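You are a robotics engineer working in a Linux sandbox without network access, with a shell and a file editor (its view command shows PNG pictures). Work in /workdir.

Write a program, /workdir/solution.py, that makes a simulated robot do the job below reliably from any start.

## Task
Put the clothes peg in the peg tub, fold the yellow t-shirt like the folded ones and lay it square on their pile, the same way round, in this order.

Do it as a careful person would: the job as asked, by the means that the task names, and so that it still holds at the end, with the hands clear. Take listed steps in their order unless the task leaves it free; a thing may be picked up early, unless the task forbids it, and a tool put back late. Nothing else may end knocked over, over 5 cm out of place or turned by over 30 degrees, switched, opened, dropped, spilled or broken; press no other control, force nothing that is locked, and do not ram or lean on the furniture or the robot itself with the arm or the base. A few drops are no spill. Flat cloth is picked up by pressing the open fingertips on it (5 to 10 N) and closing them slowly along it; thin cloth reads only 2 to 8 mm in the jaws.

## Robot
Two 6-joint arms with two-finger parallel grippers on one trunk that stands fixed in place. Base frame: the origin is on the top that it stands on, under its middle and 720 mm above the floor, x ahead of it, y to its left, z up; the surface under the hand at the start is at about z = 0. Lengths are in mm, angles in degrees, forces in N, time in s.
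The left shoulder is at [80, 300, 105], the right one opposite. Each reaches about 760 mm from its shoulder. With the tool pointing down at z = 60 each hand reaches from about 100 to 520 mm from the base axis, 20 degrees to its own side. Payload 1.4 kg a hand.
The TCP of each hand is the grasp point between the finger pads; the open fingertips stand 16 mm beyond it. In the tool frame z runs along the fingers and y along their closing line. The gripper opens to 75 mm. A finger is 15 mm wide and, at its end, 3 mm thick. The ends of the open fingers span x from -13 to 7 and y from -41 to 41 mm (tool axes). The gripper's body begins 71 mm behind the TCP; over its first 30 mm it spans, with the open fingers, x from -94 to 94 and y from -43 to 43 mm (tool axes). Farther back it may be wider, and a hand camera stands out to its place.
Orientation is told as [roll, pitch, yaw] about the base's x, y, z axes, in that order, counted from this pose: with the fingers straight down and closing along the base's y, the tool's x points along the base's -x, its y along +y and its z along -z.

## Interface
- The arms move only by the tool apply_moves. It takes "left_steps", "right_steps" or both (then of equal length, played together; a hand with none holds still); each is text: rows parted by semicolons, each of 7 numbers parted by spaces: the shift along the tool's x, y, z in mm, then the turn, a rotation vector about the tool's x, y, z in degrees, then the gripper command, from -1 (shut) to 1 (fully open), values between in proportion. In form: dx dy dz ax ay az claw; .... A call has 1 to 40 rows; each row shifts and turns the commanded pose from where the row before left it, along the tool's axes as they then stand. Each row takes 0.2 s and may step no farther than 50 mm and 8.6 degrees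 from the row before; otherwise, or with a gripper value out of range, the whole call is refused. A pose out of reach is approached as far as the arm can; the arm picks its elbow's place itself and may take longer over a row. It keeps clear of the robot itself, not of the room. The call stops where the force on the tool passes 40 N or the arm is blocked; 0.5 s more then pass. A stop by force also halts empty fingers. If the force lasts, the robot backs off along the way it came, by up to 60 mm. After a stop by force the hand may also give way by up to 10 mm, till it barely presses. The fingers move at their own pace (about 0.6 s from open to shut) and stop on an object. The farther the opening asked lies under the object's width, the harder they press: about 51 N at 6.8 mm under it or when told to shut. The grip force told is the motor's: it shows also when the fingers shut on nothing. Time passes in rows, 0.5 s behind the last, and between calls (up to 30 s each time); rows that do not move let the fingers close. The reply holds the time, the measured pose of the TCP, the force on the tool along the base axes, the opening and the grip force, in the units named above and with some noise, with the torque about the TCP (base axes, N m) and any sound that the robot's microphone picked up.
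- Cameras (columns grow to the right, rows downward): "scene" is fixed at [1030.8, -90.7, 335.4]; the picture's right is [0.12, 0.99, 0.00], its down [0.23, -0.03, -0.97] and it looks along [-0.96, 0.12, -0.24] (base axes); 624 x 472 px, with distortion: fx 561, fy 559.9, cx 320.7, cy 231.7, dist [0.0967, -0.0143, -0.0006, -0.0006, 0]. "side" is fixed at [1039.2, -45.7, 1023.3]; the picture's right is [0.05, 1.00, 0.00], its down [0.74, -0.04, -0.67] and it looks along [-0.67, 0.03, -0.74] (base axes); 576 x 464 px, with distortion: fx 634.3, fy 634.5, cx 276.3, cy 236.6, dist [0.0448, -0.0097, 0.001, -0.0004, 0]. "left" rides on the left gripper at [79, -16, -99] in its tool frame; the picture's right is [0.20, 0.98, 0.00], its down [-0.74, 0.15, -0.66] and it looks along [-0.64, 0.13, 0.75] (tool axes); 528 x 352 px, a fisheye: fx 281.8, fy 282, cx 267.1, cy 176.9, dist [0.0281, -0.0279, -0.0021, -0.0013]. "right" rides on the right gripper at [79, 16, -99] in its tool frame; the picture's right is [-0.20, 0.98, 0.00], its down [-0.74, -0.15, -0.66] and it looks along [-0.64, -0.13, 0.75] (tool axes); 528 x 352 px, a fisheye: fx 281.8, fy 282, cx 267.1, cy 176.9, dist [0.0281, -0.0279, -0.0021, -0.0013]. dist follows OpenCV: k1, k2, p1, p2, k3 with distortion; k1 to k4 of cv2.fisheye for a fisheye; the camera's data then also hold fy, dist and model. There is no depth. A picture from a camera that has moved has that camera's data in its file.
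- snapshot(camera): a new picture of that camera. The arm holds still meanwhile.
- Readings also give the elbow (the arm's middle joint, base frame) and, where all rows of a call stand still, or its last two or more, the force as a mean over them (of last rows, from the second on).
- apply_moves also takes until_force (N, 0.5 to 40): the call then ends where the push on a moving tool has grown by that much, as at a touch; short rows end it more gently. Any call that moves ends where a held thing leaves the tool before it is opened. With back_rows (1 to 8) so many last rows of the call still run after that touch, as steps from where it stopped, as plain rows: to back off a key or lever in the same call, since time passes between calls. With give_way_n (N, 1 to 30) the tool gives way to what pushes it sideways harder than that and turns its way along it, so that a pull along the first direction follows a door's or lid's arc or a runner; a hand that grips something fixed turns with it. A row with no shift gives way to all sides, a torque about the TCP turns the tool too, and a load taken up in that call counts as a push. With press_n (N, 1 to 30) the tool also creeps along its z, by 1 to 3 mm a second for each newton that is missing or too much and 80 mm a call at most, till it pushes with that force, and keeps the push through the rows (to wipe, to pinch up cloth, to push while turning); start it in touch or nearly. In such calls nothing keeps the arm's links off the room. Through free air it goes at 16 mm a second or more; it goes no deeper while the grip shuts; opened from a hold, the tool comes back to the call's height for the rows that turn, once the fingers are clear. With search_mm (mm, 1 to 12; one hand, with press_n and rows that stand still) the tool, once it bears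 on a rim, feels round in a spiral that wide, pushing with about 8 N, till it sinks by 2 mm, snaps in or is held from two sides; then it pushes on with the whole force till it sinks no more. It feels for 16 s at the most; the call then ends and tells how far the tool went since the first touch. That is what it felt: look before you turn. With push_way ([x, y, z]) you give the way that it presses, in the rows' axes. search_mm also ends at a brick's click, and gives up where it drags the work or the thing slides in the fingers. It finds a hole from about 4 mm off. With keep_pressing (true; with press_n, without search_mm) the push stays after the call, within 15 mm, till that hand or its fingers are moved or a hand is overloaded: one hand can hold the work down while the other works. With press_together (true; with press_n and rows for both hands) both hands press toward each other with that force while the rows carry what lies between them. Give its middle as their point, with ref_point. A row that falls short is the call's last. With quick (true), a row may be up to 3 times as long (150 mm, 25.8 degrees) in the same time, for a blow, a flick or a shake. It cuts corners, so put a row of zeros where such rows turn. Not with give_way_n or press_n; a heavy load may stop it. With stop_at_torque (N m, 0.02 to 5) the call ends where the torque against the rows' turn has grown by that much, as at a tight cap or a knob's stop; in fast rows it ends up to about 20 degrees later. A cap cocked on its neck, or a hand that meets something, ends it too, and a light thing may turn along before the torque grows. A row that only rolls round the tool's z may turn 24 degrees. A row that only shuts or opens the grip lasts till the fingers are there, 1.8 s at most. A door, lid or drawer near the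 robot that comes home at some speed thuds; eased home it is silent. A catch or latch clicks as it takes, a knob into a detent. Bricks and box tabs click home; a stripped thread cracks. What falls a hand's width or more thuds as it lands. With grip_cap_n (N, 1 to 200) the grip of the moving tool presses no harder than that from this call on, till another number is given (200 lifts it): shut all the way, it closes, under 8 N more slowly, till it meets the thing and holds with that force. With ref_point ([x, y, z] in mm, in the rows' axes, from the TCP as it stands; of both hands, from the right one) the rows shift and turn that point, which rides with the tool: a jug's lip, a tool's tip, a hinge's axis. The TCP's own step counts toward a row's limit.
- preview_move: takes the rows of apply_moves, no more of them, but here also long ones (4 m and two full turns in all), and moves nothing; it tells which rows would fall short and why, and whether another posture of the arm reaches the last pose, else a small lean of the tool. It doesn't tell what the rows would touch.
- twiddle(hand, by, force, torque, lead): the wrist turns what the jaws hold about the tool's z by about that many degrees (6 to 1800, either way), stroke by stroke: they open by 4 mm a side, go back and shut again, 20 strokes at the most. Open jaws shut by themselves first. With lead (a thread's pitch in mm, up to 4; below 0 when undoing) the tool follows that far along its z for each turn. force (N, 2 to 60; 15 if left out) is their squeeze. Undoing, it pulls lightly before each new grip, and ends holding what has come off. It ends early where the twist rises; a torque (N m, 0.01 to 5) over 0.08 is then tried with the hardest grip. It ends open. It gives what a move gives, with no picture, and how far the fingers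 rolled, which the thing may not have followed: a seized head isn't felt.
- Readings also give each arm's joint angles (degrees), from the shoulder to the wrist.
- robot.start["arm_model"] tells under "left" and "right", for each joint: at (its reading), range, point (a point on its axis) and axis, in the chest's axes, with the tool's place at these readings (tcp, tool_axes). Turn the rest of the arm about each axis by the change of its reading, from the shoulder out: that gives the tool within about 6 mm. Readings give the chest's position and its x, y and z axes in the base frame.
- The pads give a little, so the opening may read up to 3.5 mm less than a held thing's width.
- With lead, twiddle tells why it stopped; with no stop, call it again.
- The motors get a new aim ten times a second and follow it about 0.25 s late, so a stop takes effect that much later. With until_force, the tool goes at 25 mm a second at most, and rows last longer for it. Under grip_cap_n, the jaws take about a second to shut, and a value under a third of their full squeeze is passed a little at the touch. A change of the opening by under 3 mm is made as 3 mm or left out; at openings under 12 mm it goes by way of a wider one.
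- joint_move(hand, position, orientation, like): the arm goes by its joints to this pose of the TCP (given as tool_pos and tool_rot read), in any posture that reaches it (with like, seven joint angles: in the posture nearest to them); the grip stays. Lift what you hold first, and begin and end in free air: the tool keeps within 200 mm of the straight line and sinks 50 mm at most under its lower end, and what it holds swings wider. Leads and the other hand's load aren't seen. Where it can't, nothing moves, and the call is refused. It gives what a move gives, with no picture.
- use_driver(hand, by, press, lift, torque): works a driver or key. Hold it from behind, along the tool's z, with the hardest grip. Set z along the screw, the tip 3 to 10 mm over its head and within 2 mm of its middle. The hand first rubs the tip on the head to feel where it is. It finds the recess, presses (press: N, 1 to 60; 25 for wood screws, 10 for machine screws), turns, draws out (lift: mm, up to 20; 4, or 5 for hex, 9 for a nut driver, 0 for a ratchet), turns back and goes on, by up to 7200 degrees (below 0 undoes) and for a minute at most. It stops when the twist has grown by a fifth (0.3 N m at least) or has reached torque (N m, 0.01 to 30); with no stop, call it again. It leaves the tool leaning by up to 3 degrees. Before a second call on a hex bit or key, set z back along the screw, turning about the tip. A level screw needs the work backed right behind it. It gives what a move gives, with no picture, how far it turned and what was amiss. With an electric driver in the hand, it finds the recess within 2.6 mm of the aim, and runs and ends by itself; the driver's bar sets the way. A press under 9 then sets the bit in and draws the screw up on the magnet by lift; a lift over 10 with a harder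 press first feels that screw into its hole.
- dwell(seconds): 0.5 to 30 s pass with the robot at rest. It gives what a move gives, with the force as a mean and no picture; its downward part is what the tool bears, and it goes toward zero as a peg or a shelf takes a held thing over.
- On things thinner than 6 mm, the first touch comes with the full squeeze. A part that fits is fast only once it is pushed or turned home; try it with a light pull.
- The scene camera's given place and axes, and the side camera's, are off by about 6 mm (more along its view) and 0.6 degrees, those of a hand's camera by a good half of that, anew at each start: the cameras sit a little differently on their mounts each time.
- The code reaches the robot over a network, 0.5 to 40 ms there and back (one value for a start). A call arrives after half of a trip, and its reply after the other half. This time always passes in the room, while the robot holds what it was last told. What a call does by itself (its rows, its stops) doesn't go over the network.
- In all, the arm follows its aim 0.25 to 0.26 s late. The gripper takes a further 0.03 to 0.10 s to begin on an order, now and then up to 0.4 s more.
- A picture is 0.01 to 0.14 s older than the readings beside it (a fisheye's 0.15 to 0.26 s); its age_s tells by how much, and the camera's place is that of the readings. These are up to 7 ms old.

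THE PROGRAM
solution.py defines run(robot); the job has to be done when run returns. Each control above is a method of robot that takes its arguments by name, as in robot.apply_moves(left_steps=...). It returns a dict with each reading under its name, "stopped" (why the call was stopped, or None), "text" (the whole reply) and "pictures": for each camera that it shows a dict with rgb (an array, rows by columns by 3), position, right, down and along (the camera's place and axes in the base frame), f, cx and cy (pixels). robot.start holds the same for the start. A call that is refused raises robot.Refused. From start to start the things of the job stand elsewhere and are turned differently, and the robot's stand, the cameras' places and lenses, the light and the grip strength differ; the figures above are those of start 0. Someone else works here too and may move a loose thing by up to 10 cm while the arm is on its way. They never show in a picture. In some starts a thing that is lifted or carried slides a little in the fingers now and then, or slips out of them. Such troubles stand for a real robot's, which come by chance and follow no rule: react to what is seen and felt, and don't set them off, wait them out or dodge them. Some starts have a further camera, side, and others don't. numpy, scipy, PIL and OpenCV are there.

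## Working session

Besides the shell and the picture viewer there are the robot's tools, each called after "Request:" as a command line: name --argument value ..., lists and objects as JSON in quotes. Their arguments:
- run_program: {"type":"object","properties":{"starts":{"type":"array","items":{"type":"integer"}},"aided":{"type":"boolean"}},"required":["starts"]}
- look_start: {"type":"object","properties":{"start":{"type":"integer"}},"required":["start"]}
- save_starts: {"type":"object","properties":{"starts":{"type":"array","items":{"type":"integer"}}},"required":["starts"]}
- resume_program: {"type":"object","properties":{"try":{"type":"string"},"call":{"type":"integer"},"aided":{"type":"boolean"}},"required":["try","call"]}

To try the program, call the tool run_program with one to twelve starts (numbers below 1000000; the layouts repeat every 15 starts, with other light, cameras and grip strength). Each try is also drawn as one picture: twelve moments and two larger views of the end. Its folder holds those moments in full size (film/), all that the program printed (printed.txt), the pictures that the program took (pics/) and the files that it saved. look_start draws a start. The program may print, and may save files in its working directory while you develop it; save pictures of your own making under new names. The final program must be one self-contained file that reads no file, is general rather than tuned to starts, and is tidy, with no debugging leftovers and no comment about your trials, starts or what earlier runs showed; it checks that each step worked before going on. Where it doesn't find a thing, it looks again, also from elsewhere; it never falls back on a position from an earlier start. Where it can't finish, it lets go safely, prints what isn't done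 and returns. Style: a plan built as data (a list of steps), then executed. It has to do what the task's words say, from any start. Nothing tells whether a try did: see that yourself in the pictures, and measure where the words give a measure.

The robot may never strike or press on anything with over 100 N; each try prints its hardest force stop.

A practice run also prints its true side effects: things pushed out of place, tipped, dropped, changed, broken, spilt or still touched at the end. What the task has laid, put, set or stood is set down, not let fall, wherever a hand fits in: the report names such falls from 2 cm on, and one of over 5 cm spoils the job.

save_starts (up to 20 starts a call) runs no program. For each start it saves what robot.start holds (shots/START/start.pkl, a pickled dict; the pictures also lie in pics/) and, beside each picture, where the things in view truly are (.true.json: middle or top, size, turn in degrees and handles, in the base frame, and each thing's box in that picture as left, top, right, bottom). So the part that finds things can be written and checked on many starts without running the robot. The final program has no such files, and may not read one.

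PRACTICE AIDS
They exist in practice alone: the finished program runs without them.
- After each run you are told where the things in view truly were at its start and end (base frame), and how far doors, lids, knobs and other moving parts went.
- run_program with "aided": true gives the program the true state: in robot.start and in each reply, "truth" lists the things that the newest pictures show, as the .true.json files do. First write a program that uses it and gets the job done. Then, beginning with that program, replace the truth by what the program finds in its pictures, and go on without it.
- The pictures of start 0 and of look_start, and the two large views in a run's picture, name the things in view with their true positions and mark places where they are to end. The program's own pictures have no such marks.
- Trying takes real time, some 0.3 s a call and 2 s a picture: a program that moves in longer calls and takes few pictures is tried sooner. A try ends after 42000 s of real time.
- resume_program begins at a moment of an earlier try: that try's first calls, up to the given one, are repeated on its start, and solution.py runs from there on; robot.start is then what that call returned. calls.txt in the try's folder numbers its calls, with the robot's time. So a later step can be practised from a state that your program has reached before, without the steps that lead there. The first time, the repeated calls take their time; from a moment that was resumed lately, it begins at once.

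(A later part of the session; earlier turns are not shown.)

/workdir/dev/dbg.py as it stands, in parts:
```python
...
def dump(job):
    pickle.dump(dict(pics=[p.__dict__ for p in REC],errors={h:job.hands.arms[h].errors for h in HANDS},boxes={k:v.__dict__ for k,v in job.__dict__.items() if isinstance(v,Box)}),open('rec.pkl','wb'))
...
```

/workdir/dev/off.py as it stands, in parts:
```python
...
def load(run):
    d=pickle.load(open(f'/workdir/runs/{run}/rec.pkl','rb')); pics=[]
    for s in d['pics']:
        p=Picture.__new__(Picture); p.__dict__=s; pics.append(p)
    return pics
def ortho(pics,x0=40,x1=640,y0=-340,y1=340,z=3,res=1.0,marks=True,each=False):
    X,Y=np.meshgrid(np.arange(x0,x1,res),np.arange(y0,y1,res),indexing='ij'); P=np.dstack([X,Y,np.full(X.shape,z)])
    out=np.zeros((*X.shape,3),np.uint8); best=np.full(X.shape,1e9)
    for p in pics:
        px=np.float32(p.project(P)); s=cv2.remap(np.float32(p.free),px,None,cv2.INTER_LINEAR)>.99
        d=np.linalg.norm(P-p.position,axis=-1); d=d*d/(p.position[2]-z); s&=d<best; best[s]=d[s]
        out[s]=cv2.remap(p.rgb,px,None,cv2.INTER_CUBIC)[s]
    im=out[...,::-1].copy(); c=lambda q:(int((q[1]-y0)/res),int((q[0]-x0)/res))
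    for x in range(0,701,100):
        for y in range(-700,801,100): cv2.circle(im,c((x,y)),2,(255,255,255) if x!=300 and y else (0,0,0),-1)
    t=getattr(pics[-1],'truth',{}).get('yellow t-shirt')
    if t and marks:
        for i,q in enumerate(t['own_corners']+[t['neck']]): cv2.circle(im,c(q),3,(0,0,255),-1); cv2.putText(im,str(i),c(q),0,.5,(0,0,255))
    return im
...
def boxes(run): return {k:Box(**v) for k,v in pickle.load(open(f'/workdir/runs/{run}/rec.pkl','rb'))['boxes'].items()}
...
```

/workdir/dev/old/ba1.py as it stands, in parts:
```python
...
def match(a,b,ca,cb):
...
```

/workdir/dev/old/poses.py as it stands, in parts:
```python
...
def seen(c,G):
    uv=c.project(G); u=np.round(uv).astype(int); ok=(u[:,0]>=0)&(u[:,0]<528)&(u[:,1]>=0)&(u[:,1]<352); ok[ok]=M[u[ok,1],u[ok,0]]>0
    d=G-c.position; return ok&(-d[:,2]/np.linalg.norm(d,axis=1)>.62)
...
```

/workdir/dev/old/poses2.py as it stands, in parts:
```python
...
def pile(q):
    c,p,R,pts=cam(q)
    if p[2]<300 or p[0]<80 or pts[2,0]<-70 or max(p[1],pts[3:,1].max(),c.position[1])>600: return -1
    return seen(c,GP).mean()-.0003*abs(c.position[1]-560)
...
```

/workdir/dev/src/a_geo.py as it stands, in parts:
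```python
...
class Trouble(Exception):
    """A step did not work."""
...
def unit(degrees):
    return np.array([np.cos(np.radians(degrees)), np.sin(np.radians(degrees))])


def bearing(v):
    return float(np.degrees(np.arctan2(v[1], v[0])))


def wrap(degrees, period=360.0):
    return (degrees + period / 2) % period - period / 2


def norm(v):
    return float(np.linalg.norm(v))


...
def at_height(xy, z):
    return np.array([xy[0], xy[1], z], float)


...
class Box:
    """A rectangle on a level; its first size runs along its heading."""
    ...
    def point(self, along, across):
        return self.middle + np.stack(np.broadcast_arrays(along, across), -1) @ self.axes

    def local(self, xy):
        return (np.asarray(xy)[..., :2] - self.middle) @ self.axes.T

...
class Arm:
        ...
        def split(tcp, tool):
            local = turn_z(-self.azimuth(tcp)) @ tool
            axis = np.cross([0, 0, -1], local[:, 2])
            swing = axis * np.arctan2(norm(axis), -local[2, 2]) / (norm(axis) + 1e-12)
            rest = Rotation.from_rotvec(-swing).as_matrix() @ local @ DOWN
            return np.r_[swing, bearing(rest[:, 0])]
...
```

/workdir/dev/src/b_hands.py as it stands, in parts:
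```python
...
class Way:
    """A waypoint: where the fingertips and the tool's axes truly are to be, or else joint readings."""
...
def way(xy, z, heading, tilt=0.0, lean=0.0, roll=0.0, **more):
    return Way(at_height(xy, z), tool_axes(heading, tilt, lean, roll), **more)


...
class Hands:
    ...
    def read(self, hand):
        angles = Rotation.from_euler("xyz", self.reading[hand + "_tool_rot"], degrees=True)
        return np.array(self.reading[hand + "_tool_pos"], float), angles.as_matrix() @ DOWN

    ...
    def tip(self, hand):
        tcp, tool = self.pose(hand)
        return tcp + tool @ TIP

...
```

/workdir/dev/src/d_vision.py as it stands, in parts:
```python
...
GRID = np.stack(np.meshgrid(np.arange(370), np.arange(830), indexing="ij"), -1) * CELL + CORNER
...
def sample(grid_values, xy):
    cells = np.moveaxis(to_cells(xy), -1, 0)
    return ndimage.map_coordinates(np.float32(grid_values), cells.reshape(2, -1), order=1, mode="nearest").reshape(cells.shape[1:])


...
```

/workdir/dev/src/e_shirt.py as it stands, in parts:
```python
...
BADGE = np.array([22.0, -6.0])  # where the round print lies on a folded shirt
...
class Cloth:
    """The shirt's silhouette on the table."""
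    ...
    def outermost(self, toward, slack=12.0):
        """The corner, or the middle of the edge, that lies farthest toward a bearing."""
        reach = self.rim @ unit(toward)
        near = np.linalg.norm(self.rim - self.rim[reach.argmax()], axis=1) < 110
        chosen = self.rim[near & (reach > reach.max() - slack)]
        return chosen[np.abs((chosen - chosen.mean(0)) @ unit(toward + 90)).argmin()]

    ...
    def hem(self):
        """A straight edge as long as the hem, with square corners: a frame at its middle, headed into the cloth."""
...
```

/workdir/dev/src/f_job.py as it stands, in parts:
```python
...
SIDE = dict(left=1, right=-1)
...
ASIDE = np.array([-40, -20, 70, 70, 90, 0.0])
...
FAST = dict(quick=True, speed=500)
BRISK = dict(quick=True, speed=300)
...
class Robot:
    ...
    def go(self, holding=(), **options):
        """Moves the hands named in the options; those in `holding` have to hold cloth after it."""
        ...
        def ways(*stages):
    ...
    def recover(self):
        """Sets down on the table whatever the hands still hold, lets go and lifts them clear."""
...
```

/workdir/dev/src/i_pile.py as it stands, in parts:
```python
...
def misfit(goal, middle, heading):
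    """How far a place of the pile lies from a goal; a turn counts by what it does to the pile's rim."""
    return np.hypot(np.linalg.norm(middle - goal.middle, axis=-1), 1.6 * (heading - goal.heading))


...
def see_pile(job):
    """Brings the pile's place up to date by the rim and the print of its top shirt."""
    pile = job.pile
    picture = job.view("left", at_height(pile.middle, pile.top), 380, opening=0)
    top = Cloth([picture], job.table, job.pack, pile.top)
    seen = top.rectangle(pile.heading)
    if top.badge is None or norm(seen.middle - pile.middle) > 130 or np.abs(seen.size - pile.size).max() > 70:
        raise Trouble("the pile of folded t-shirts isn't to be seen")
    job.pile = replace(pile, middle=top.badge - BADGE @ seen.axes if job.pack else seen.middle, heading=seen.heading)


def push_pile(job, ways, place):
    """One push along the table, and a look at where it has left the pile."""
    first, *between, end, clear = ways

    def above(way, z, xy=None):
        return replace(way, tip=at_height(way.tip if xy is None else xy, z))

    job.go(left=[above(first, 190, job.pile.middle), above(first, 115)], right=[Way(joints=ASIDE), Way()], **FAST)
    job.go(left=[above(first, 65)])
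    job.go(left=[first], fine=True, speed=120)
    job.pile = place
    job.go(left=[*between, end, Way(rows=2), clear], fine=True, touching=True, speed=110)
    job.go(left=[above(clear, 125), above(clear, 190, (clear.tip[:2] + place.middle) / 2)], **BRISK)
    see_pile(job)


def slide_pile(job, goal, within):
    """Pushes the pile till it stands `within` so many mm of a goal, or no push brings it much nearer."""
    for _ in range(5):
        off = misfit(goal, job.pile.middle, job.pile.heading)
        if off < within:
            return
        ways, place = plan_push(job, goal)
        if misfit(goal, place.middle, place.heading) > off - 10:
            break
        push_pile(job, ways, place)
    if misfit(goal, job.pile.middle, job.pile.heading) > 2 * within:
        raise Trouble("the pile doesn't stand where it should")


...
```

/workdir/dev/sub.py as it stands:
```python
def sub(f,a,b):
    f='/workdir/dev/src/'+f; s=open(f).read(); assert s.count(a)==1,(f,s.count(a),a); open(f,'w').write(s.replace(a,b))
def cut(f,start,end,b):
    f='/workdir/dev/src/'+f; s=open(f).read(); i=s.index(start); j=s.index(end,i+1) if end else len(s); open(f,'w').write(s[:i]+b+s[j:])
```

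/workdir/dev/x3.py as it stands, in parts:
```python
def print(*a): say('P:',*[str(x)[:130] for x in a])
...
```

```bash
cd /workdir; cat > /tmp/e1.py <<'EOF'
exec(open('/workdir/dev/sub.py').read())
f='i_pile.py'
cut(f,"def push_pile","def slide_pile",'''def push_pile(job, ways, place, gap=3.0):
    """One push with the fingertips just over the table, and a look at where it has left the pile."""
    first, clear = ways[0], ways[-1]

    def above(way, z, xy=None):
        return replace(way, tip=at_height(way.tip if xy is None else xy, z))

    job.go(left=[above(first, 190, job.pile.middle), above(first, 115)], right=[Way(joints=ASIDE), Way()], **FAST)
    job.go(left=[above(first, 65)])
    job.go(left=[above(first, -9)], fine=True, touching=True, speed=120)
    felt = job.hands.tip("left")[2]
    if felt > 11:
        raise Trouble("something is in the way of the left hand")
    *through, last = (above(way, gap + felt * share) for way, share in zip(ways, np.linspace(1, 0.4, len(ways))))
    job.pile = replace(place, middle=(job.pile.middle + place.middle) / 2)
    job.go(left=[*through, Way(rows=2), last], fine=True, touching=True, speed=110)
    job.pile = place
    job.go(left=[above(clear, 125), above(clear, 190, (clear.tip[:2] + place.middle) / 2)], **BRISK)
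    see_pile(job)


''')
sub(f,'''    for _ in range(5):
        off = misfit(''','''    gap = 3.0
    for _ in range(6):
        off = misfit(''')
sub(f,'''        push_pile(job, ways, place)
    if misfit''','''        try:
            push_pile(job, ways, place, gap)
        except Trouble as trouble:
            print(f"The pile is pushed anew: {trouble}.")
            gap += 3
            job.recover()
            see_pile(job)
    if misfit''')
sub(f,"norm(seen.middle - pile.middle) > 130 or","norm(seen.middle - pile.middle) > 230 or")
sub(f,'''    job.pile = replace(pile, middle=top.badge - BADGE @ seen.axes if job.pack else seen.middle, heading=seen.heading)
''','''    job.pile = replace(pile, middle=top.badge - job.badge @ seen.axes, heading=seen.heading)
    if norm(job.pile.middle - pile.middle) > 80:
        see_pile(job)
''')
EOF
python3 /tmp/e1.py; cat dev/sum2.py; python3 dev/sum2.py 056 | cut -c1-700 | head -60
```

```text
# sum2.py RUN [starts] : one short story per try
import sys,re,glob
run=sys.argv[1]
for d in sorted(glob.glob(f'/workdir/runs/{run}_start*')):
    s=d.split('start')[1]
    if len(sys.argv)>2 and s not in sys.argv[2:]: continue
    out=[]; k=-1
    for l in open(d+'/log.txt'):
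        l=l.rstrip(); m=re.match(r'\[(\d+) (\d+)s (\d+)\+\S+ (\w+)',l)
        if m:
            t=m[2]
            if m[4]=='overlook': k+=1
            if 'stopped' in l: out.append('!'+m[4][:8]+('-slip' if 'left the tool' in l else '-force'))
            elif 'out of reach' in l: out.append('!'+m[4][:8]+'-reach')
        elif l.startswith('fit'):
            w=l.split(); out.append(f"{k}:{w[1][0].upper() if w[1]!='None' else '-'}{'f' if w[3]=='-1' else ''}{'h' if w[5]!='None' else ''}")
        elif l.startswith('span'): out.append('s'+l[5:])
        elif l.startswith('neck'):
            w=l.split()
            if out and not out[-1].startswith(('#fold','n')): out.append(f"n({w[1][:-3]},{w[2]},{w[3][2:]})")
        elif l.startswith('== '):
            n=l[3:]
            if n in('fold_sides','take_off_pile'): out.append('#'+n[:4])
        elif l.startswith('pack'): out.append(f'\n     {k}:'+re.sub(r'^pack \S+ \S+ ','pack ',l))
        elif l.startswith('ONPILE'): out.append('\n     '+re.sub(r' \[\[.*\]\]','',l)+'\n    ')
        elif l.startswith('P:'):
            if 'forced' not in l: out.append('<'+re.sub(r'^P: [^:]*: ','',l)[:42]+'>')
        elif l.startswith(('FAILED','ENOUGH')): out.append(l[:200])
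    print(s,f'L{int(s)%15}',' '.join(out),t)
165 L0 0:- s544 1:Eh <the left hand caught no cloth.> 2:- s576 3:E s534 4:Eh s362 5:Hfh s322 n(-5.5,468,1.4) #fold 
     10:pack [222,220] out [-12,11] badge [17,-9] true [222,214] top 46.0 
     ONPILE [21,-15] 5 [190,258] neck [-94,0] top 111.0 slab [-6,17] 3
     #take 12:-f !take_far-slip <a move was cut short (stopped in row 5 (ri> 13:-f s452 s515 14:Efh s318 n(3.2,476,0.8) #fold 
     19:pack [223,223] out [-22,12] badge [11,-12] true [221,214] top 44.0 
     ONPILE [13,6] 7 [207,223] neck [-101,9] top 110.0 slab [-6,4] 1
     5475
166 L1 0:- s515 1:Efh s295 n(-1.2,455,0.9) #fold 
     6:pack [233,251] out [-32,18] badge [14,-18] true [221,222] top 50.0 <the folded t-shirt isn't of the size of th> 7:-f s456 s553 8:Eh s363 n(0.0,0,inf) 9:Hh s423 n(0.0,0,inf) 10:H !nip-force !nip-force !nip-force <the left hand caught no cloth.> 11:- s405 s549 12:E s578 13:Eh s367 n(0.0,0,inf) 14:H s545 15:E s333 s315 n(-5.5,463,2.9) 16:H ENOUGH 5486
167 L2 0:- s506 1:Eh s349 n(4.5,452,1.9) 2:H s405 s571 3:E s555 4:E s478 5:E s551 6:E s582 7:E s422 s537 8:Eh s319 n(2.0,454,1.2) 9:H s530 10:Eh s315 n(5.5,460,1.4) #fold 
     16:pack [225,239] out [-29,11] badge [18,-17] true [209,243] top 49.0 <the folded t-shirt isn't of the size of th> 17:-f s568 18:E s520 19:Eh ENOUGH 5493
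168 L3 0:- s538 1:E s546 2:Eh s319 n(-6.5,477,0.8) #fold 
     8:pack [231,240] out [-20,11] badge [30,0] true [227,219] top 53.0 <the folded t-shirt isn't of the size of th> 9:-f s393 s586 10:E s486 11:E s527 12:E s496 13:Eh s303 n(0.2,481,1.1) #fold 
     18:pack [233,248] out [-29,8] badge [29,-6] true [238,224] top 43.0 <the folded t-shirt isn't of the size of th> 19:-f s430 s471 20:E s425 s528 21:Eh ENOUGH 5880
169 L4 0:- s532 1:E s552 2:Eh s325 n(-6.0,473,1.1) #fold !fold_inw-reach !overlook-reach <a move was cut short (out of reach).> <1.003 is not a number from -1 to 1.> 6:- s501 7:E !take_up-slip <a move was cut short (stopped in row 3 (ri> 8:- s544 9:E s540 10:E s469 11:E s490 12:E s581 13:E s546 14:Eh s319 n(9.0,469,4.6) 15:H s509 16:Eh s311 n(5.8,462,1.2) #fold !fold_inw-reach n(5.2,482,1.4) 
     22:pack [235,223] out [-15,12] badge [12,-1] true [218,208] top 47.0 
     ONPILE [7,-93] 17 [212,245] neck [-93,-106] top 107.0 slab [-10,82] -5
     #take 24:-f ENOUGH 5732
170 L5 0:- s551 1:Efh s305 n(-6.0,452,1.0) 2:H s539 3:Eh s324 n(-0.5,467,0.9) #fold 
     8:pack [237,213] out [-16,11] badge [12,-3] true [225,203] top 49.0 
     ONPILE [19,-3] 6 [213,226] neck [-101,-3] top 108.0 slab [2,6] 1
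     #take 10:-f <the right hand caught no cloth.> 11:-f s491 12:Eh s335 n(-12.0,457,4.2) 13:H s428 s555 14:Eh s430 n(-2.8,392,3.5) 15:Hh s354 n(-0.5,483,2.3) #fold 
     21:pack [229,225] out [-10,8] badge [24,10] true [234,228] top 45.0 
     ONPILE [45,-11] 0 [217,251] neck [-70,13] top 104.0 slab [-4,13] 6
     5500
172 L7 0:- s541 1:Efh s286 n(1.5,470,1.2) #fold 
     6:pack [232,231] out [-22,22] badge [11,-6] true [218,231] top 51.0 <something sticks out of the folded t-shirt> 7:-f <the left hand caught no cloth.> !recover-reach 8:- s491 9:Ef s479 10:Ef s448 s590 11:E s464 12:E !nip-force !nip-force !nip-force <the left hand caught no cloth.> 13:- s436 s482 14:Ef s458 s446 15:E s435 s446 16:E s505 17:Eh s305 n(-2.0,477,2.2) #fold 
     22:pack [227,235] out [-28,37] badge [10,0] true [227,214] top 52.0 <something sticks out of the folded t-shirt> 23:-f ENOUGH 5866
174 L9 0:- s524 1:Eh s300 n(-5.5,473,1.2) #fold !fold_inw-reach n(-5.0,479,1.1) 
     6:pack [227,219] out [-11,12] badge [14,0] true [233,211] top 48.0 
     ONPILE [23,3] 5 [204,246] neck [-100,15] top 108.0 slab [-10,6] 1
     #take 8:-f <the right hand caught no cloth.> 9:-f <the right hand holds no cloth.> 10:-f s354 s589 11:E <the left hand caught no cloth.> 12:- s581 13:Eh s313 n(1.0,462,2.9) #fold 
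     19:pack [225,234] out [-15,9] badge [12,10] true [218,229] top 47.0 
     ONPILE [22,7] 2 [210,234] neck [-95,7] top 105.0 slab [-13,13] 4
     5039
175 L10 0:- s559 1:Efh s323 n(-7.0,435,1.9) 2:H s521 3:Eh s315 n(-6.2,386,1.2) 4:H s530 5:Eh s301 n(-1.0,401,1.6) 6:H s475 7:Eh s298 n(-3.0,388,1.1) 8:H s515 9:Eh s308 n(0.0,404,1.4) 10:H s468 11:Eh s293 <the t-shirt doesn't lie spread out.> 12:- s519 13:E s495 14:Eh s411 n(-2.2,387,7.4) 15:H s624 16:E s440 s574 17:Eh s307 n(12.0,430,4.2) 18:H ENOUGH <the peg tub isn't to be seen.> <1.003 is not a number from -1 to 1.> <the peg tub isn't to be seen.> <1.003 is not a number from -1 to 1.> 5599
177 L12 0:- s541 1:Eh s403 2:Hf s465 3:Ef <the left hand caught no cloth.> 4:-f <the right hand caught no cloth.> <1.003 is not a number from -1 to 1.> <1.003 is not a number from -1 to 1.> 5:-f s532 6:Ef s459 s503 7:Efh s328 8:Hf s532 10:Ef s512 11:E s590 12:Ef s500 13:Eh s325 14:Hf s532 16:E s454 s532 17:Eh ENOUGH 5856
178 L13 0:- s516 1:Eh s331 n(-7.2,459,0.9) 2:H s491 3:Eh s325 n(-4.0,467,1.5) #fold !fold_inw-reach n(-3.8,480,1.0) 
     9:pack [229,228] out [-18,15] badge [9,-5] true [213,232] top 42.0 
     ONPILE [27,4] 13 [203,221] neck [-83,-8] top 110.0 slab [-4,13] 5
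     #take 11:-f <the right hand caught no cloth.> 12:-f <the right hand caught no cloth.> 13:-f <the right hand caught no cloth.> 14:-f <the right hand caught no cloth.> 15:-f <the right hand caught no cloth.> 16:-f <the right hand caught no cloth.> 17:-f <the right hand caught no cloth.> 18:-f <the right hand caught no cloth.> 19:-f <the right hand caught no cloth.> 20:-f s466 21:Ef <the right hand caught no cloth.> 22:-fh s400 <the t-shirt doesn't lie spread out.> 23:- ENOUGH 5651
179 L14 0:- s541 1:Efh s296 !draw_on-reach <a move was cut short (out of reach).> 2:- s573 3:E s499 4:E s408 s575 5:E s344 s334 !draw_on-reach <a move was cut short (out of reach).> 6:-f s551 7:Eh s299 !draw_on-reach <a move was cut short (out of reach).> 8:- s481 9:E s400 s553 10:Efh !nip-force !nip-force <a move was cut short (stopped in row 2 (ri> 11:-fh !nip-force <a move was cut short (stopped in row 3 (ri> <the t-shirt doesn't lie spread out.> 12:-fh !nip-force <a move was cut short (stopped in row 3 (ri> 13:-fh !nip-force <a move was cut short (stopped in row 2 (ri> 14:-fh !nip-force <a move was cut short (stopped in row 2 (ri> 15:-fh !nip-force !nip-force <something is in the way of 
```

```bash
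cd /workdir/dev; cat pick.py | head -40; R=2.6 C=5 X=0,620,-340,340 python3 pick.py 056 174:1 174:2 170:1 170:2 178:1 178:2 167:1 167:2 175:1 175:2 175:3 175:4 177:7 177:8 177:2
```

```text
# pick.py run start:index ... : orthos of the index-th overlook ; env X window, R res, C columns
exec(open('/workdir/dev/off.py').read())
run=sys.argv[1]; ims=[]; res=float(os.environ.get('R',1.4)); C=int(os.environ.get('C',3))
X=[int(v) for v in os.environ.get('X','30,600,-300,340').split(',')]
for a in sys.argv[2:]:
    s,*ks=a.split(':'); d=f'{run}_start{s}'; P=load(d)
    G=[g for g in groups_of(P)[int(os.environ.get('SKIP',8)):] if len(g)==2 and {p.hand for p in g}=={'left','right'}]
    for k in ks:
        if not -len(G)<=int(k)<len(G): continue
        im=ortho(G[int(k)],*X,res=res,z=float(os.environ.get('Z',3))); cv2.putText(im,f'{s}:{k}',(5,18),0,.6,(255,255,255),2); ims.append(im)
while len(ims)%C: ims.append(ims[0]*0)
cv2.imwrite('/workdir/view/a.png',np.vstack([np.hstack(ims[i:i+C]) for i in range(0,len(ims),C)]))
```

View /workdir/view/a.png

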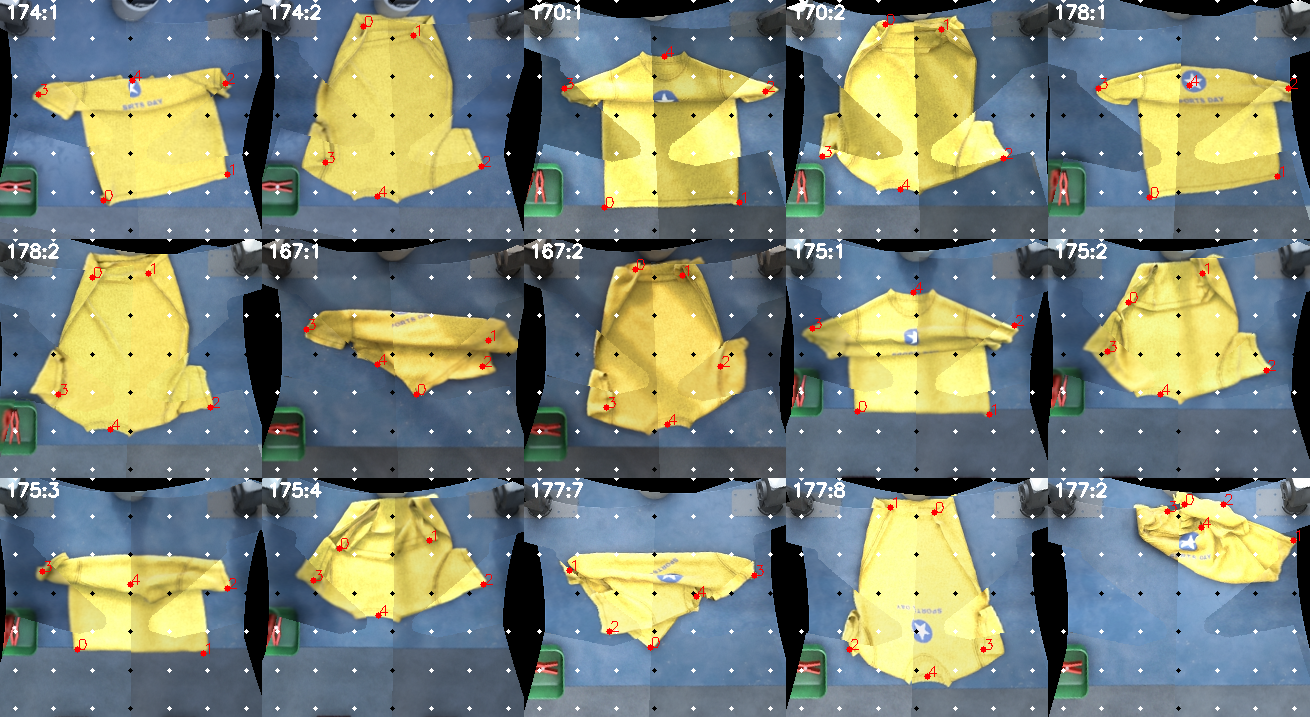

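```bash
cd /workdir/dev; cat off.py | head -50; cat > packs.py <<'EOF'
# packs.py RUN : the pictures of check_pack, with the true rectangle
exec(open('/workdir/dev/off.py').read())
import glob,re
ims=[]
for d in sorted(glob.glob(f'/workdir/runs/{sys.argv[1]}_start*')):
    L=open(d+'/log.txt').read().split('\n'); P=load(os.path.basename(d))
    for i,l in enumerate(L):
        if l.startswith('pack '):
            call=int(re.match(r'\[(\d+)',L[i-1])[1]); p=min(P,key=lambda p:abs(p.call-call-1)); t=p.truth['yellow t-shirt']; c=np.array(t['corners'])[:,:2]; m=c.mean(0)
            X=[m[0]-160,m[0]+160,m[1]-160,m[1]+160]; im=ortho([p],*X,res=1.4,z=18)
            cv2.polylines(im,[np.int32([[(y-X[2])/1.4,(x-X[0])/1.4] for x,y in c])],True,(0,0,255),1); cv2.putText(im,d[-3:],(5,18),0,.6,(255,255,255),2); ims.append(im[:226,:226])
print(t)
while len(ims)%6: ims.append(ims[0]*0)
cv2.imwrite('/workdir/view/a.png',np.vstack([np.hstack(ims[i:i+6]) for i in range(0,len(ims),6)]))
EOF
python3 packs.py 056
```

```text
import glob,pickle,sys,os
exec(''.join(open(f).read() for f in sorted(glob.glob('/workdir/dev/src/*.py'))))
def load(run):
    d=pickle.load(open(f'/workdir/runs/{run}/rec.pkl','rb')); pics=[]
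    for s in d['pics']:
        p=Picture.__new__(Picture); p.__dict__=s; pics.append(p)
    return pics
def ortho(pics,x0=40,x1=640,y0=-340,y1=340,z=3,res=1.0,marks=True,each=False):
    X,Y=np.meshgrid(np.arange(x0,x1,res),np.arange(y0,y1,res),indexing='ij'); P=np.dstack([X,Y,np.full(X.shape,z)])
    out=np.zeros((*X.shape,3),np.uint8); best=np.full(X.shape,1e9)
    for p in pics:
        px=np.float32(p.project(P)); s=cv2.remap(np.float32(p.free),px,None,cv2.INTER_LINEAR)>.99
        d=np.linalg.norm(P-p.position,axis=-1); d=d*d/(p.position[2]-z); s&=d<best; best[s]=d[s]
        out[s]=cv2.remap(p.rgb,px,None,cv2.INTER_CUBIC)[s]
    im=out[...,::-1].copy(); c=lambda q:(int((q[1]-y0)/res),int((q[0]-x0)/res))
    for x in range(0,701,100):
        for y in range(-700,801,100): cv2.circle(im,c((x,y)),2,(255,255,255) if x!=300 and y else (0,0,0),-1)
    t=getattr(pics[-1],'truth',{}).get('yellow t-shirt')
    if t and marks:
        for i,q in enumerate(t['own_corners']+[t['neck']]): cv2.circle(im,c(q),3,(0,0,255),-1); cv2.putText(im,str(i),c(q),0,.5,(0,0,255))
    return im
def groups_of(p):
    G=[]
    for q in p:
        if G and q.call==G[-1][-1].call+1: G[-1].append(q)
        else: G.append([q])
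    return G
def boxes(run): return {k:Box(**v) for k,v in pickle.load(open(f'/workdir/runs/{run}/rec.pkl','rb'))['boxes'].items()}
I=lambda v:np.round(v).astype(int).tolist()
def draw(im,pts,x0,y0,res,col,closed=True): cv2.polylines(im,[np.int32(np.c_[(pts[:,1]-y0)/res,(pts[:,0]-x0)/res])],closed,col,1)
def arms_of(run):
    st=pickle.load(open(sorted(glob.glob(f'/workdir/runs/{run}/state_*'))[0],'rb')); A={h:Arm(st['start']['arm_model'][h],np.array(st['start']['chest position'])) for h in HANDS}
    for h in HANDS: A[h].errors=st['errors'][h]
    return A
{'name': 'yellow t-shirt', 'centre': [280.0, -17.0, 15.0], 'corners': [[166.0, -120.0, 21.0], [369.0, -133.0, 14.0], [396.0, 79.0, 29.0], [185.0, 111.0, 2.0]], 'top_z': 42.0, 'own_corners': [[194.0, -40.0, 3.0], [227.0, 58.0, 13.0], [238.0, 55.0, 6.0], [265.0, -92.0, 19.0]], 'lies_open': 0.31, 'neck': [153.0, -13.0, 2.0]}
```

View /workdir/view/a.png

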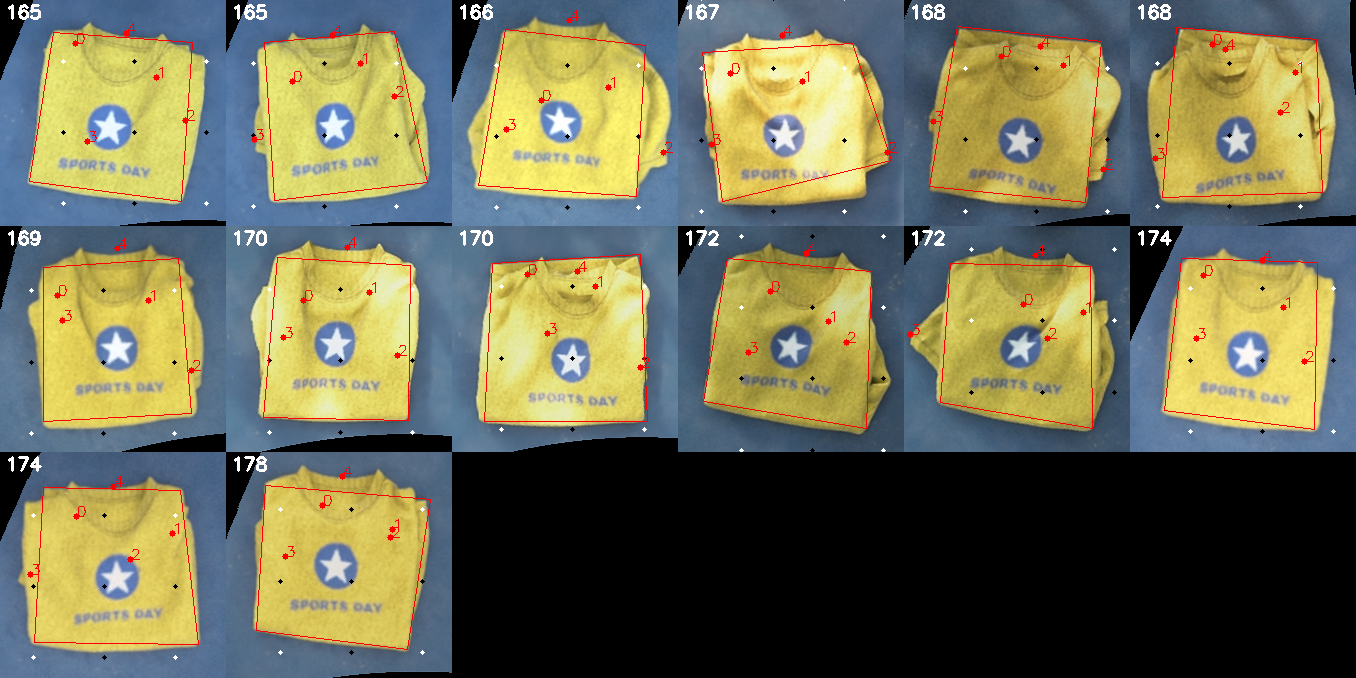

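```bash
cd /workdir/dev; cat > prefold.py <<'EOF'
# prefold.py RUN : the last overlook before each half fold
exec(open('/workdir/dev/off.py').read())
import glob,re
ims=[]
for d in sorted(glob.glob(f'/workdir/runs/{sys.argv[1]}_start*')):
    L=open(d+'/log.txt').read().split('\n'); P=load(os.path.basename(d))
    for i,l in enumerate(L):
        if l.startswith('== fold_in_half'):
            call=int(re.match(r'\[(\d+)',L[i+1])[1]); g=[p for p in P if 0<p.call-call<3]
            im=ortho(g,20,580,-215,175,res=2,z=7); cv2.putText(im,d[-3:],(5,18),0,.6,(255,255,255),2); ims.append(im)
while len(ims)%7: ims.append(ims[0]*0)
cv2.imwrite('/workdir/view/a.png',np.vstack([np.hstack(ims[i:i+7]) for i in range(0,len(ims),7)]))
EOF
python3 prefold.py 056
```

```text
(no output)
```

View /workdir/view/a.png

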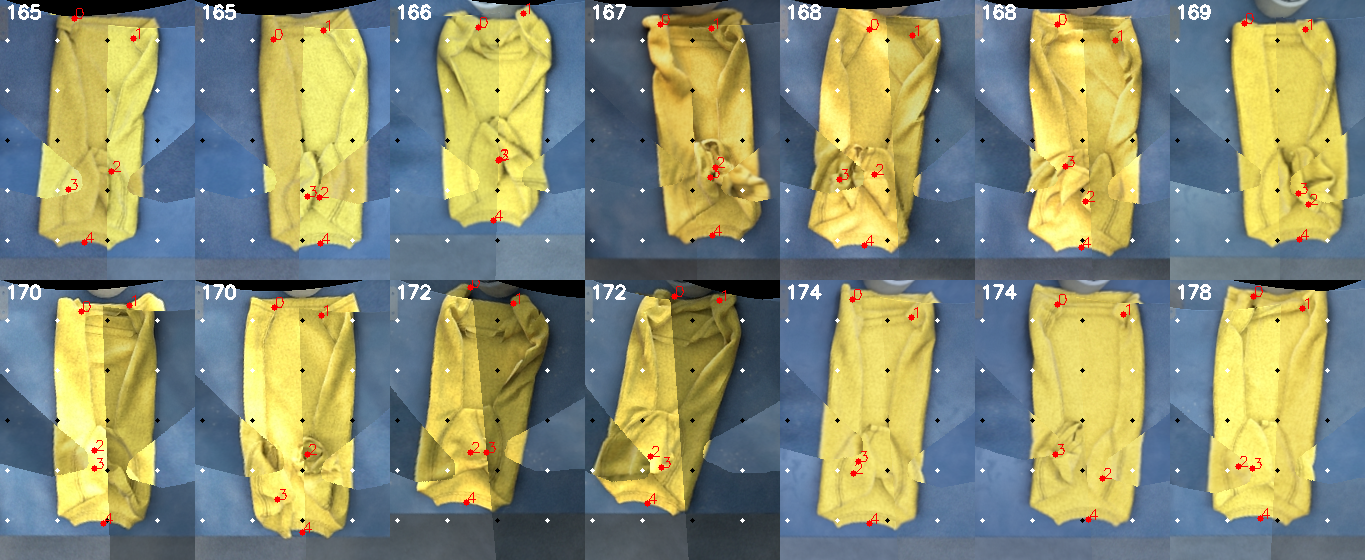

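```bash
cd /workdir/dev; R=3.3 C=7 X=30,600,-330,330 python3 pick.py 056 177:0:1:2:3:4:5:6:7:8:9:10:11:12:13 167:1:2:3:4:5:6:7:8:9:10 169:6:7:8:9:10:11:12:13:14 168:10:11
```

```text
(no output)
```

View /workdir/view/a.png

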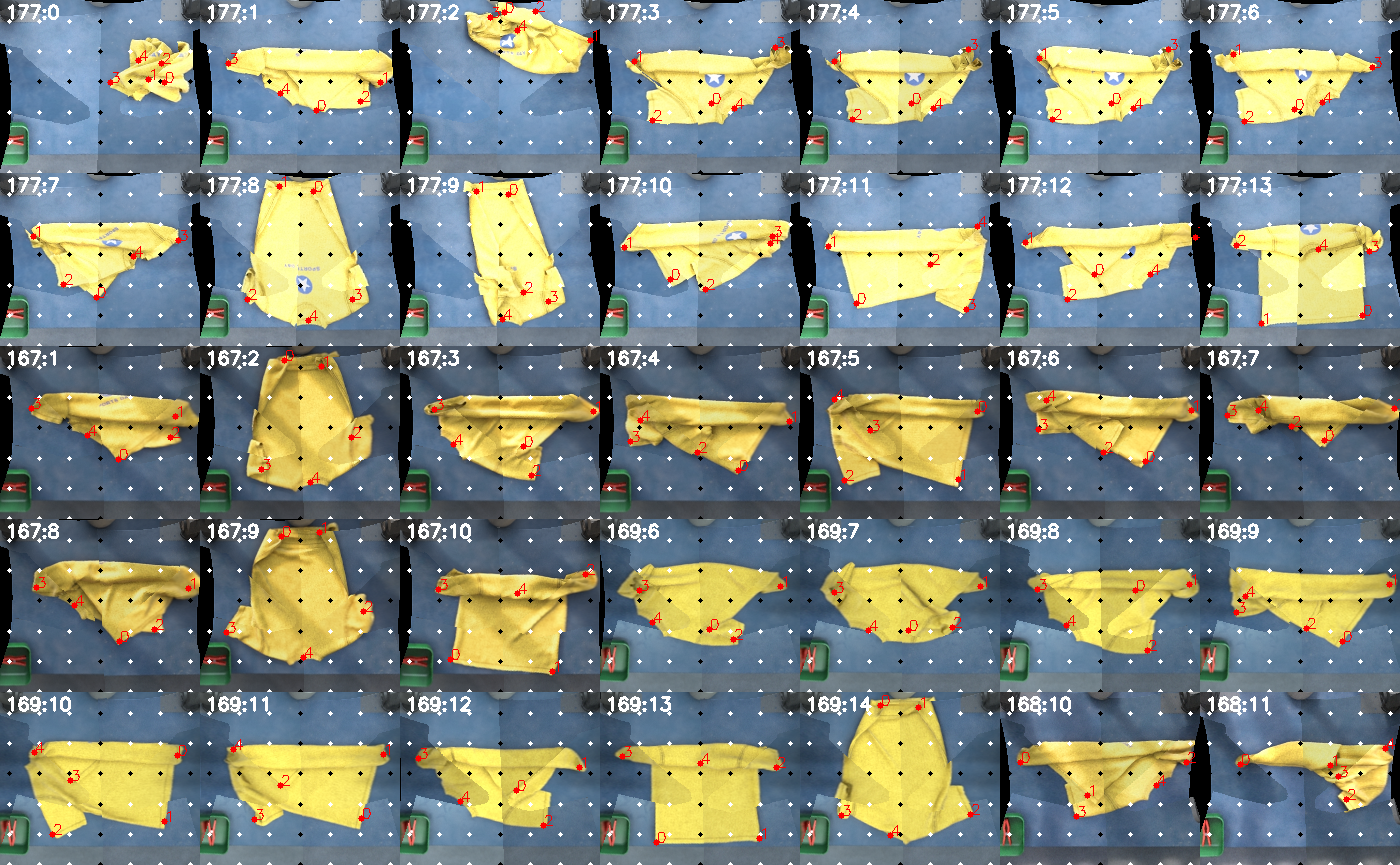

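```bash
cd /workdir/dev; cat > ends_set.py <<'EOF'
# collects the silhouettes after lays by two ends
exec(open('/workdir/dev/off.py').read())
import re
out=[]
for d in sorted(glob.glob('/workdir/runs/0[3-9]*_start*')):
    if not os.path.exists(d+'/rec.pkl') or not os.path.exists(d+'/log.txt'): continue
    M=[m for m in (re.match(r'\[(\d+) \S+ \S+ (\w+)',l) for l in open(d+'/log.txt')) if m]
    calls=[int(m[1]) for a,b,m in zip(M,M[1:],M[2:]) if m[2]=='overlook' and b[2]=='let_go' and a[2]=='draw_on']
    if not calls: continue
    n=os.path.basename(d); P=load(n); B=boxes(n)
    for c in calls:
        g=[p for p in P if 0<p.call-c<3]
        try: cl=Cloth(g,B['table'],B['pile'])
        except Exception as e: continue
        t=g[-1].truth['yellow t-shirt']
        out.append(dict(name=n[:3]+'_'+n.split('start')[1]+':'+str(c),cloth=cl.__dict__,true=np.array(t['own_corners']+[t['neck']])[:,:2],im=ortho(g,100,600,-330,330,res=3.3)))
pickle.dump(out,open('/tmp/ends.pkl','wb')); print(len(out),sorted({o['name'][:3] for o in out}))
EOF
timeout 560 python3 ends_set.py
```

```text
233 ['040', '041', '042', '043', '045', '048', '049', '056']
```

```bash
cd /workdir/dev; cat > t_ends.py <<'EOF'
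exec(open('/workdir/dev/off.py').read())
from collections import Counter
D=pickle.load(open('/tmp/ends.pkl','rb'))
def label(t,p):
    d=np.linalg.norm(t-p,axis=1)/[55,55,125,125,75]; return '0123N'[d.argmin()] if d.min()<1 else '?'
def old(c,keeper):
    h=c.hem()
    if h: return 'hem',h.point(0,np.array([.5,-.5])*h.size[1])
    ends=np.array([c.outermost(t,1) for t in (-100,100)])
    tips=[t for t in c.tips() if t[0]>ends[:,0].mean()+55 and np.linalg.norm(ends-t,axis=1).min()>90]
    if not tips: return 'none',None
    return 'loose',[max(tips,key=lambda t:t@unit(-SIDE[keeper]*70)),c.outermost(SIDE[keeper]*100,1)]
exec(open('/workdir/dev/policy.py').read())
C=Counter(); ims=[]
for o in D:
    c=Cloth.__new__(Cloth); c.__dict__=o['cloth']
    held=''.join(label(o['true'],c.outermost(t,1)) for t in (-100,100))
    kind,p=old(c,'right') if os.environ.get('OLD') else new(c)
    got=''.join(label(o['true'],q) for q in sorted(p,key=lambda q:q[1])) if p is not None else '-'
    good=set(got) in({'0','1'},{'2','3'}); C[kind,'good' if good else 'bad']+=1
    if not good or os.environ.get('ALL')==kind:
        im=o['im'].copy(); f=lambda q:(int((q[1]+330)/3.3),int((q[0]-100)/3.3))
        for t in c.tips(): cv2.circle(im,f(t),2,(255,255,255),-1)
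        if p is not None: cv2.line(im,f(p[0]),f(p[1]),(0,255,0),1)
        cv2.putText(im,f"{o['name']} {kind} {got}",(2,12),0,.4,(255,255,255),1); ims.append(im)
print(sorted(C.items()),len(ims))
k=int(os.environ.get('FROM',0)); ims=ims[k:k+42]
while len(ims)%7: ims.append(ims[0]*0)
cv2.imwrite('/workdir/view/a.png',np.vstack([np.hstack(ims[i:i+7]) for i in range(0,len(ims),7)]))
EOF
cat > policy.py <<'EOF'
def straight(c,a,b,lo=0.,hi=1.):
    return np.abs(sample(c.depth,a+np.linspace(lo,hi,14)[:,None]*(b-a))).mean()
def new(c):
    h=c.hem()
    if h and h.size[1]>300 and abs(wrap(h.heading-180))<22: return 'hem',h.point(0,np.array([.5,-.5])*h.size[1])
    ends=np.array([c.outermost(t,1) for t in (-100,100)])
    tips=[t for t in c.tips() if t[0]>ends[:,0].mean()+55 and np.linalg.norm(ends-t,axis=1).min()>90]
    if not tips: return 'none',None
    best=[]
    for e,s in zip(ends,(1,-1)):
        for t in tips:
            L=norm(t-e)
            if not 200<L<370: continue
            # the straight edge that leaves the tip toward the end, and a square one beside it
            offs=[(straight(c,t,t+170*unit(b),.1)+straight(c,t,t+110*unit(b-s*90),.15),b) for b in bearing(e-t)+np.r_[-20:21:2.]]
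            best.append((min(offs)[0],t,e))
    if best and min(b[0] for b in best)<float(os.environ.get('TH',16)): b=min(best,key=lambda b:b[0]); return 'edge',[b[1],b[2]]
    t=max(tips,key=lambda t:t[0])
    return 'sleeve',[t,ends[np.linalg.norm(ends-t,axis=1).argmax()]]
EOF
OLD=1 python3 t_ends.py; python3 t_ends.py
```

```text
[(('hem', 'bad'), 10), (('hem', 'good'), 136), (('loose', 'bad'), 47), (('loose', 'good'), 40)] 57
[(('edge', 'bad'), 15), (('edge', 'good'), 14), (('hem', 'bad'), 4), (('hem', 'good'), 127), (('sleeve', 'bad'), 39), (('sleeve', 'good'), 34)] 58
```

View /workdir/view/a.png

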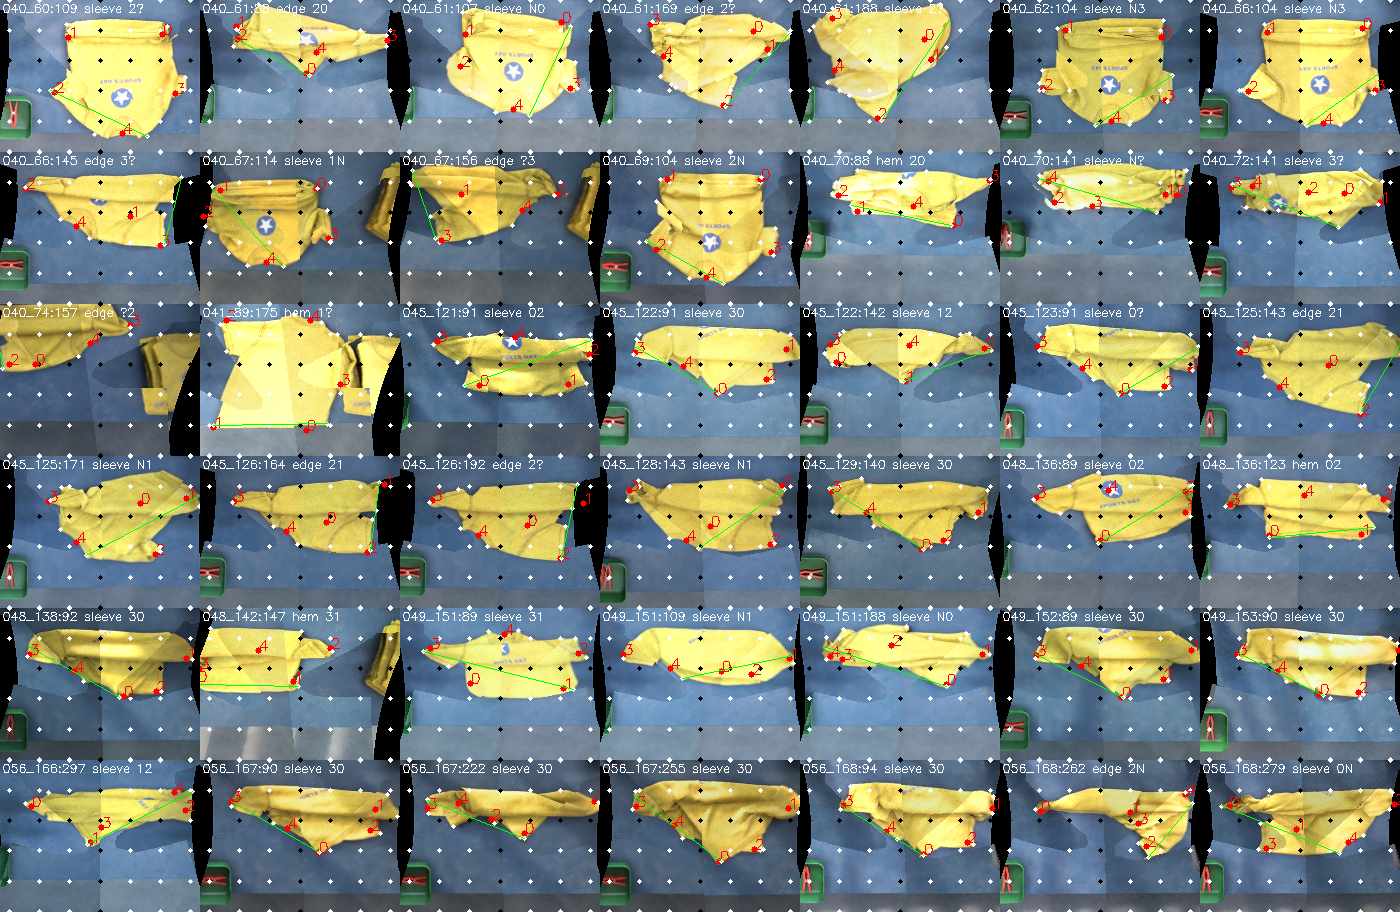

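```bash
cd /workdir/dev; sed -i "s/^for o in D:/for o in [o for o in D if o['name'][:3]>'041' and o['name'][:7]!='048_142']:/" t_ends.py; cat > policy.py <<'EOF'
def straight(c,a,b,lo=0.,hi=1.):
    return np.abs(sample(c.depth,a+np.linspace(lo,hi,14)[:,None]*(b-a))).mean()
def new(c):
    h=c.hem()
    if h and abs(wrap(h.heading-180))<22: return 'hem',h.point(0,np.array([.5,-.5])*h.size[1])
    ends=np.array([c.outermost(t,1) for t in (-100,100)]); line=Box(ends.mean(0),bearing(ends[1]-ends[0])-90,ends[0])
    tips=[t for t in c.tips() if line.local(t)[0]>55 and np.linalg.norm(ends-t,axis=1).min()>90]
    if not tips: return 'none',None
    L=line.local(GRID[c.mask]); far=L[L[:,0]>np.percentile(L[:,0],70)]
    side=np.sign(far[:,1].mean()); k=(1-int(side))//2
    if np.ptp(far[:,1])>330 and far[:,0].min()>float(os.environ.get('TH',110)):
        t=max(tips,key=lambda t:t@unit(side*40)); return 'side',[t,ends[1-k]]
    return 'sleeve',[max(tips,key=lambda t:t@unit(side*70)),ends[k]]
EOF
OLD=1 python3 t_ends.py; python3 t_ends.py
```

```text
[(('hem', 'bad'), 7), (('hem', 'good'), 106), (('loose', 'bad'), 34), (('loose', 'good'), 35)] 41
[(('hem', 'bad'), 1), (('hem', 'good'), 98), (('side', 'bad'), 7), (('side', 'good'), 2), (('sleeve', 'bad'), 38), (('sleeve', 'good'), 36)] 46
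```

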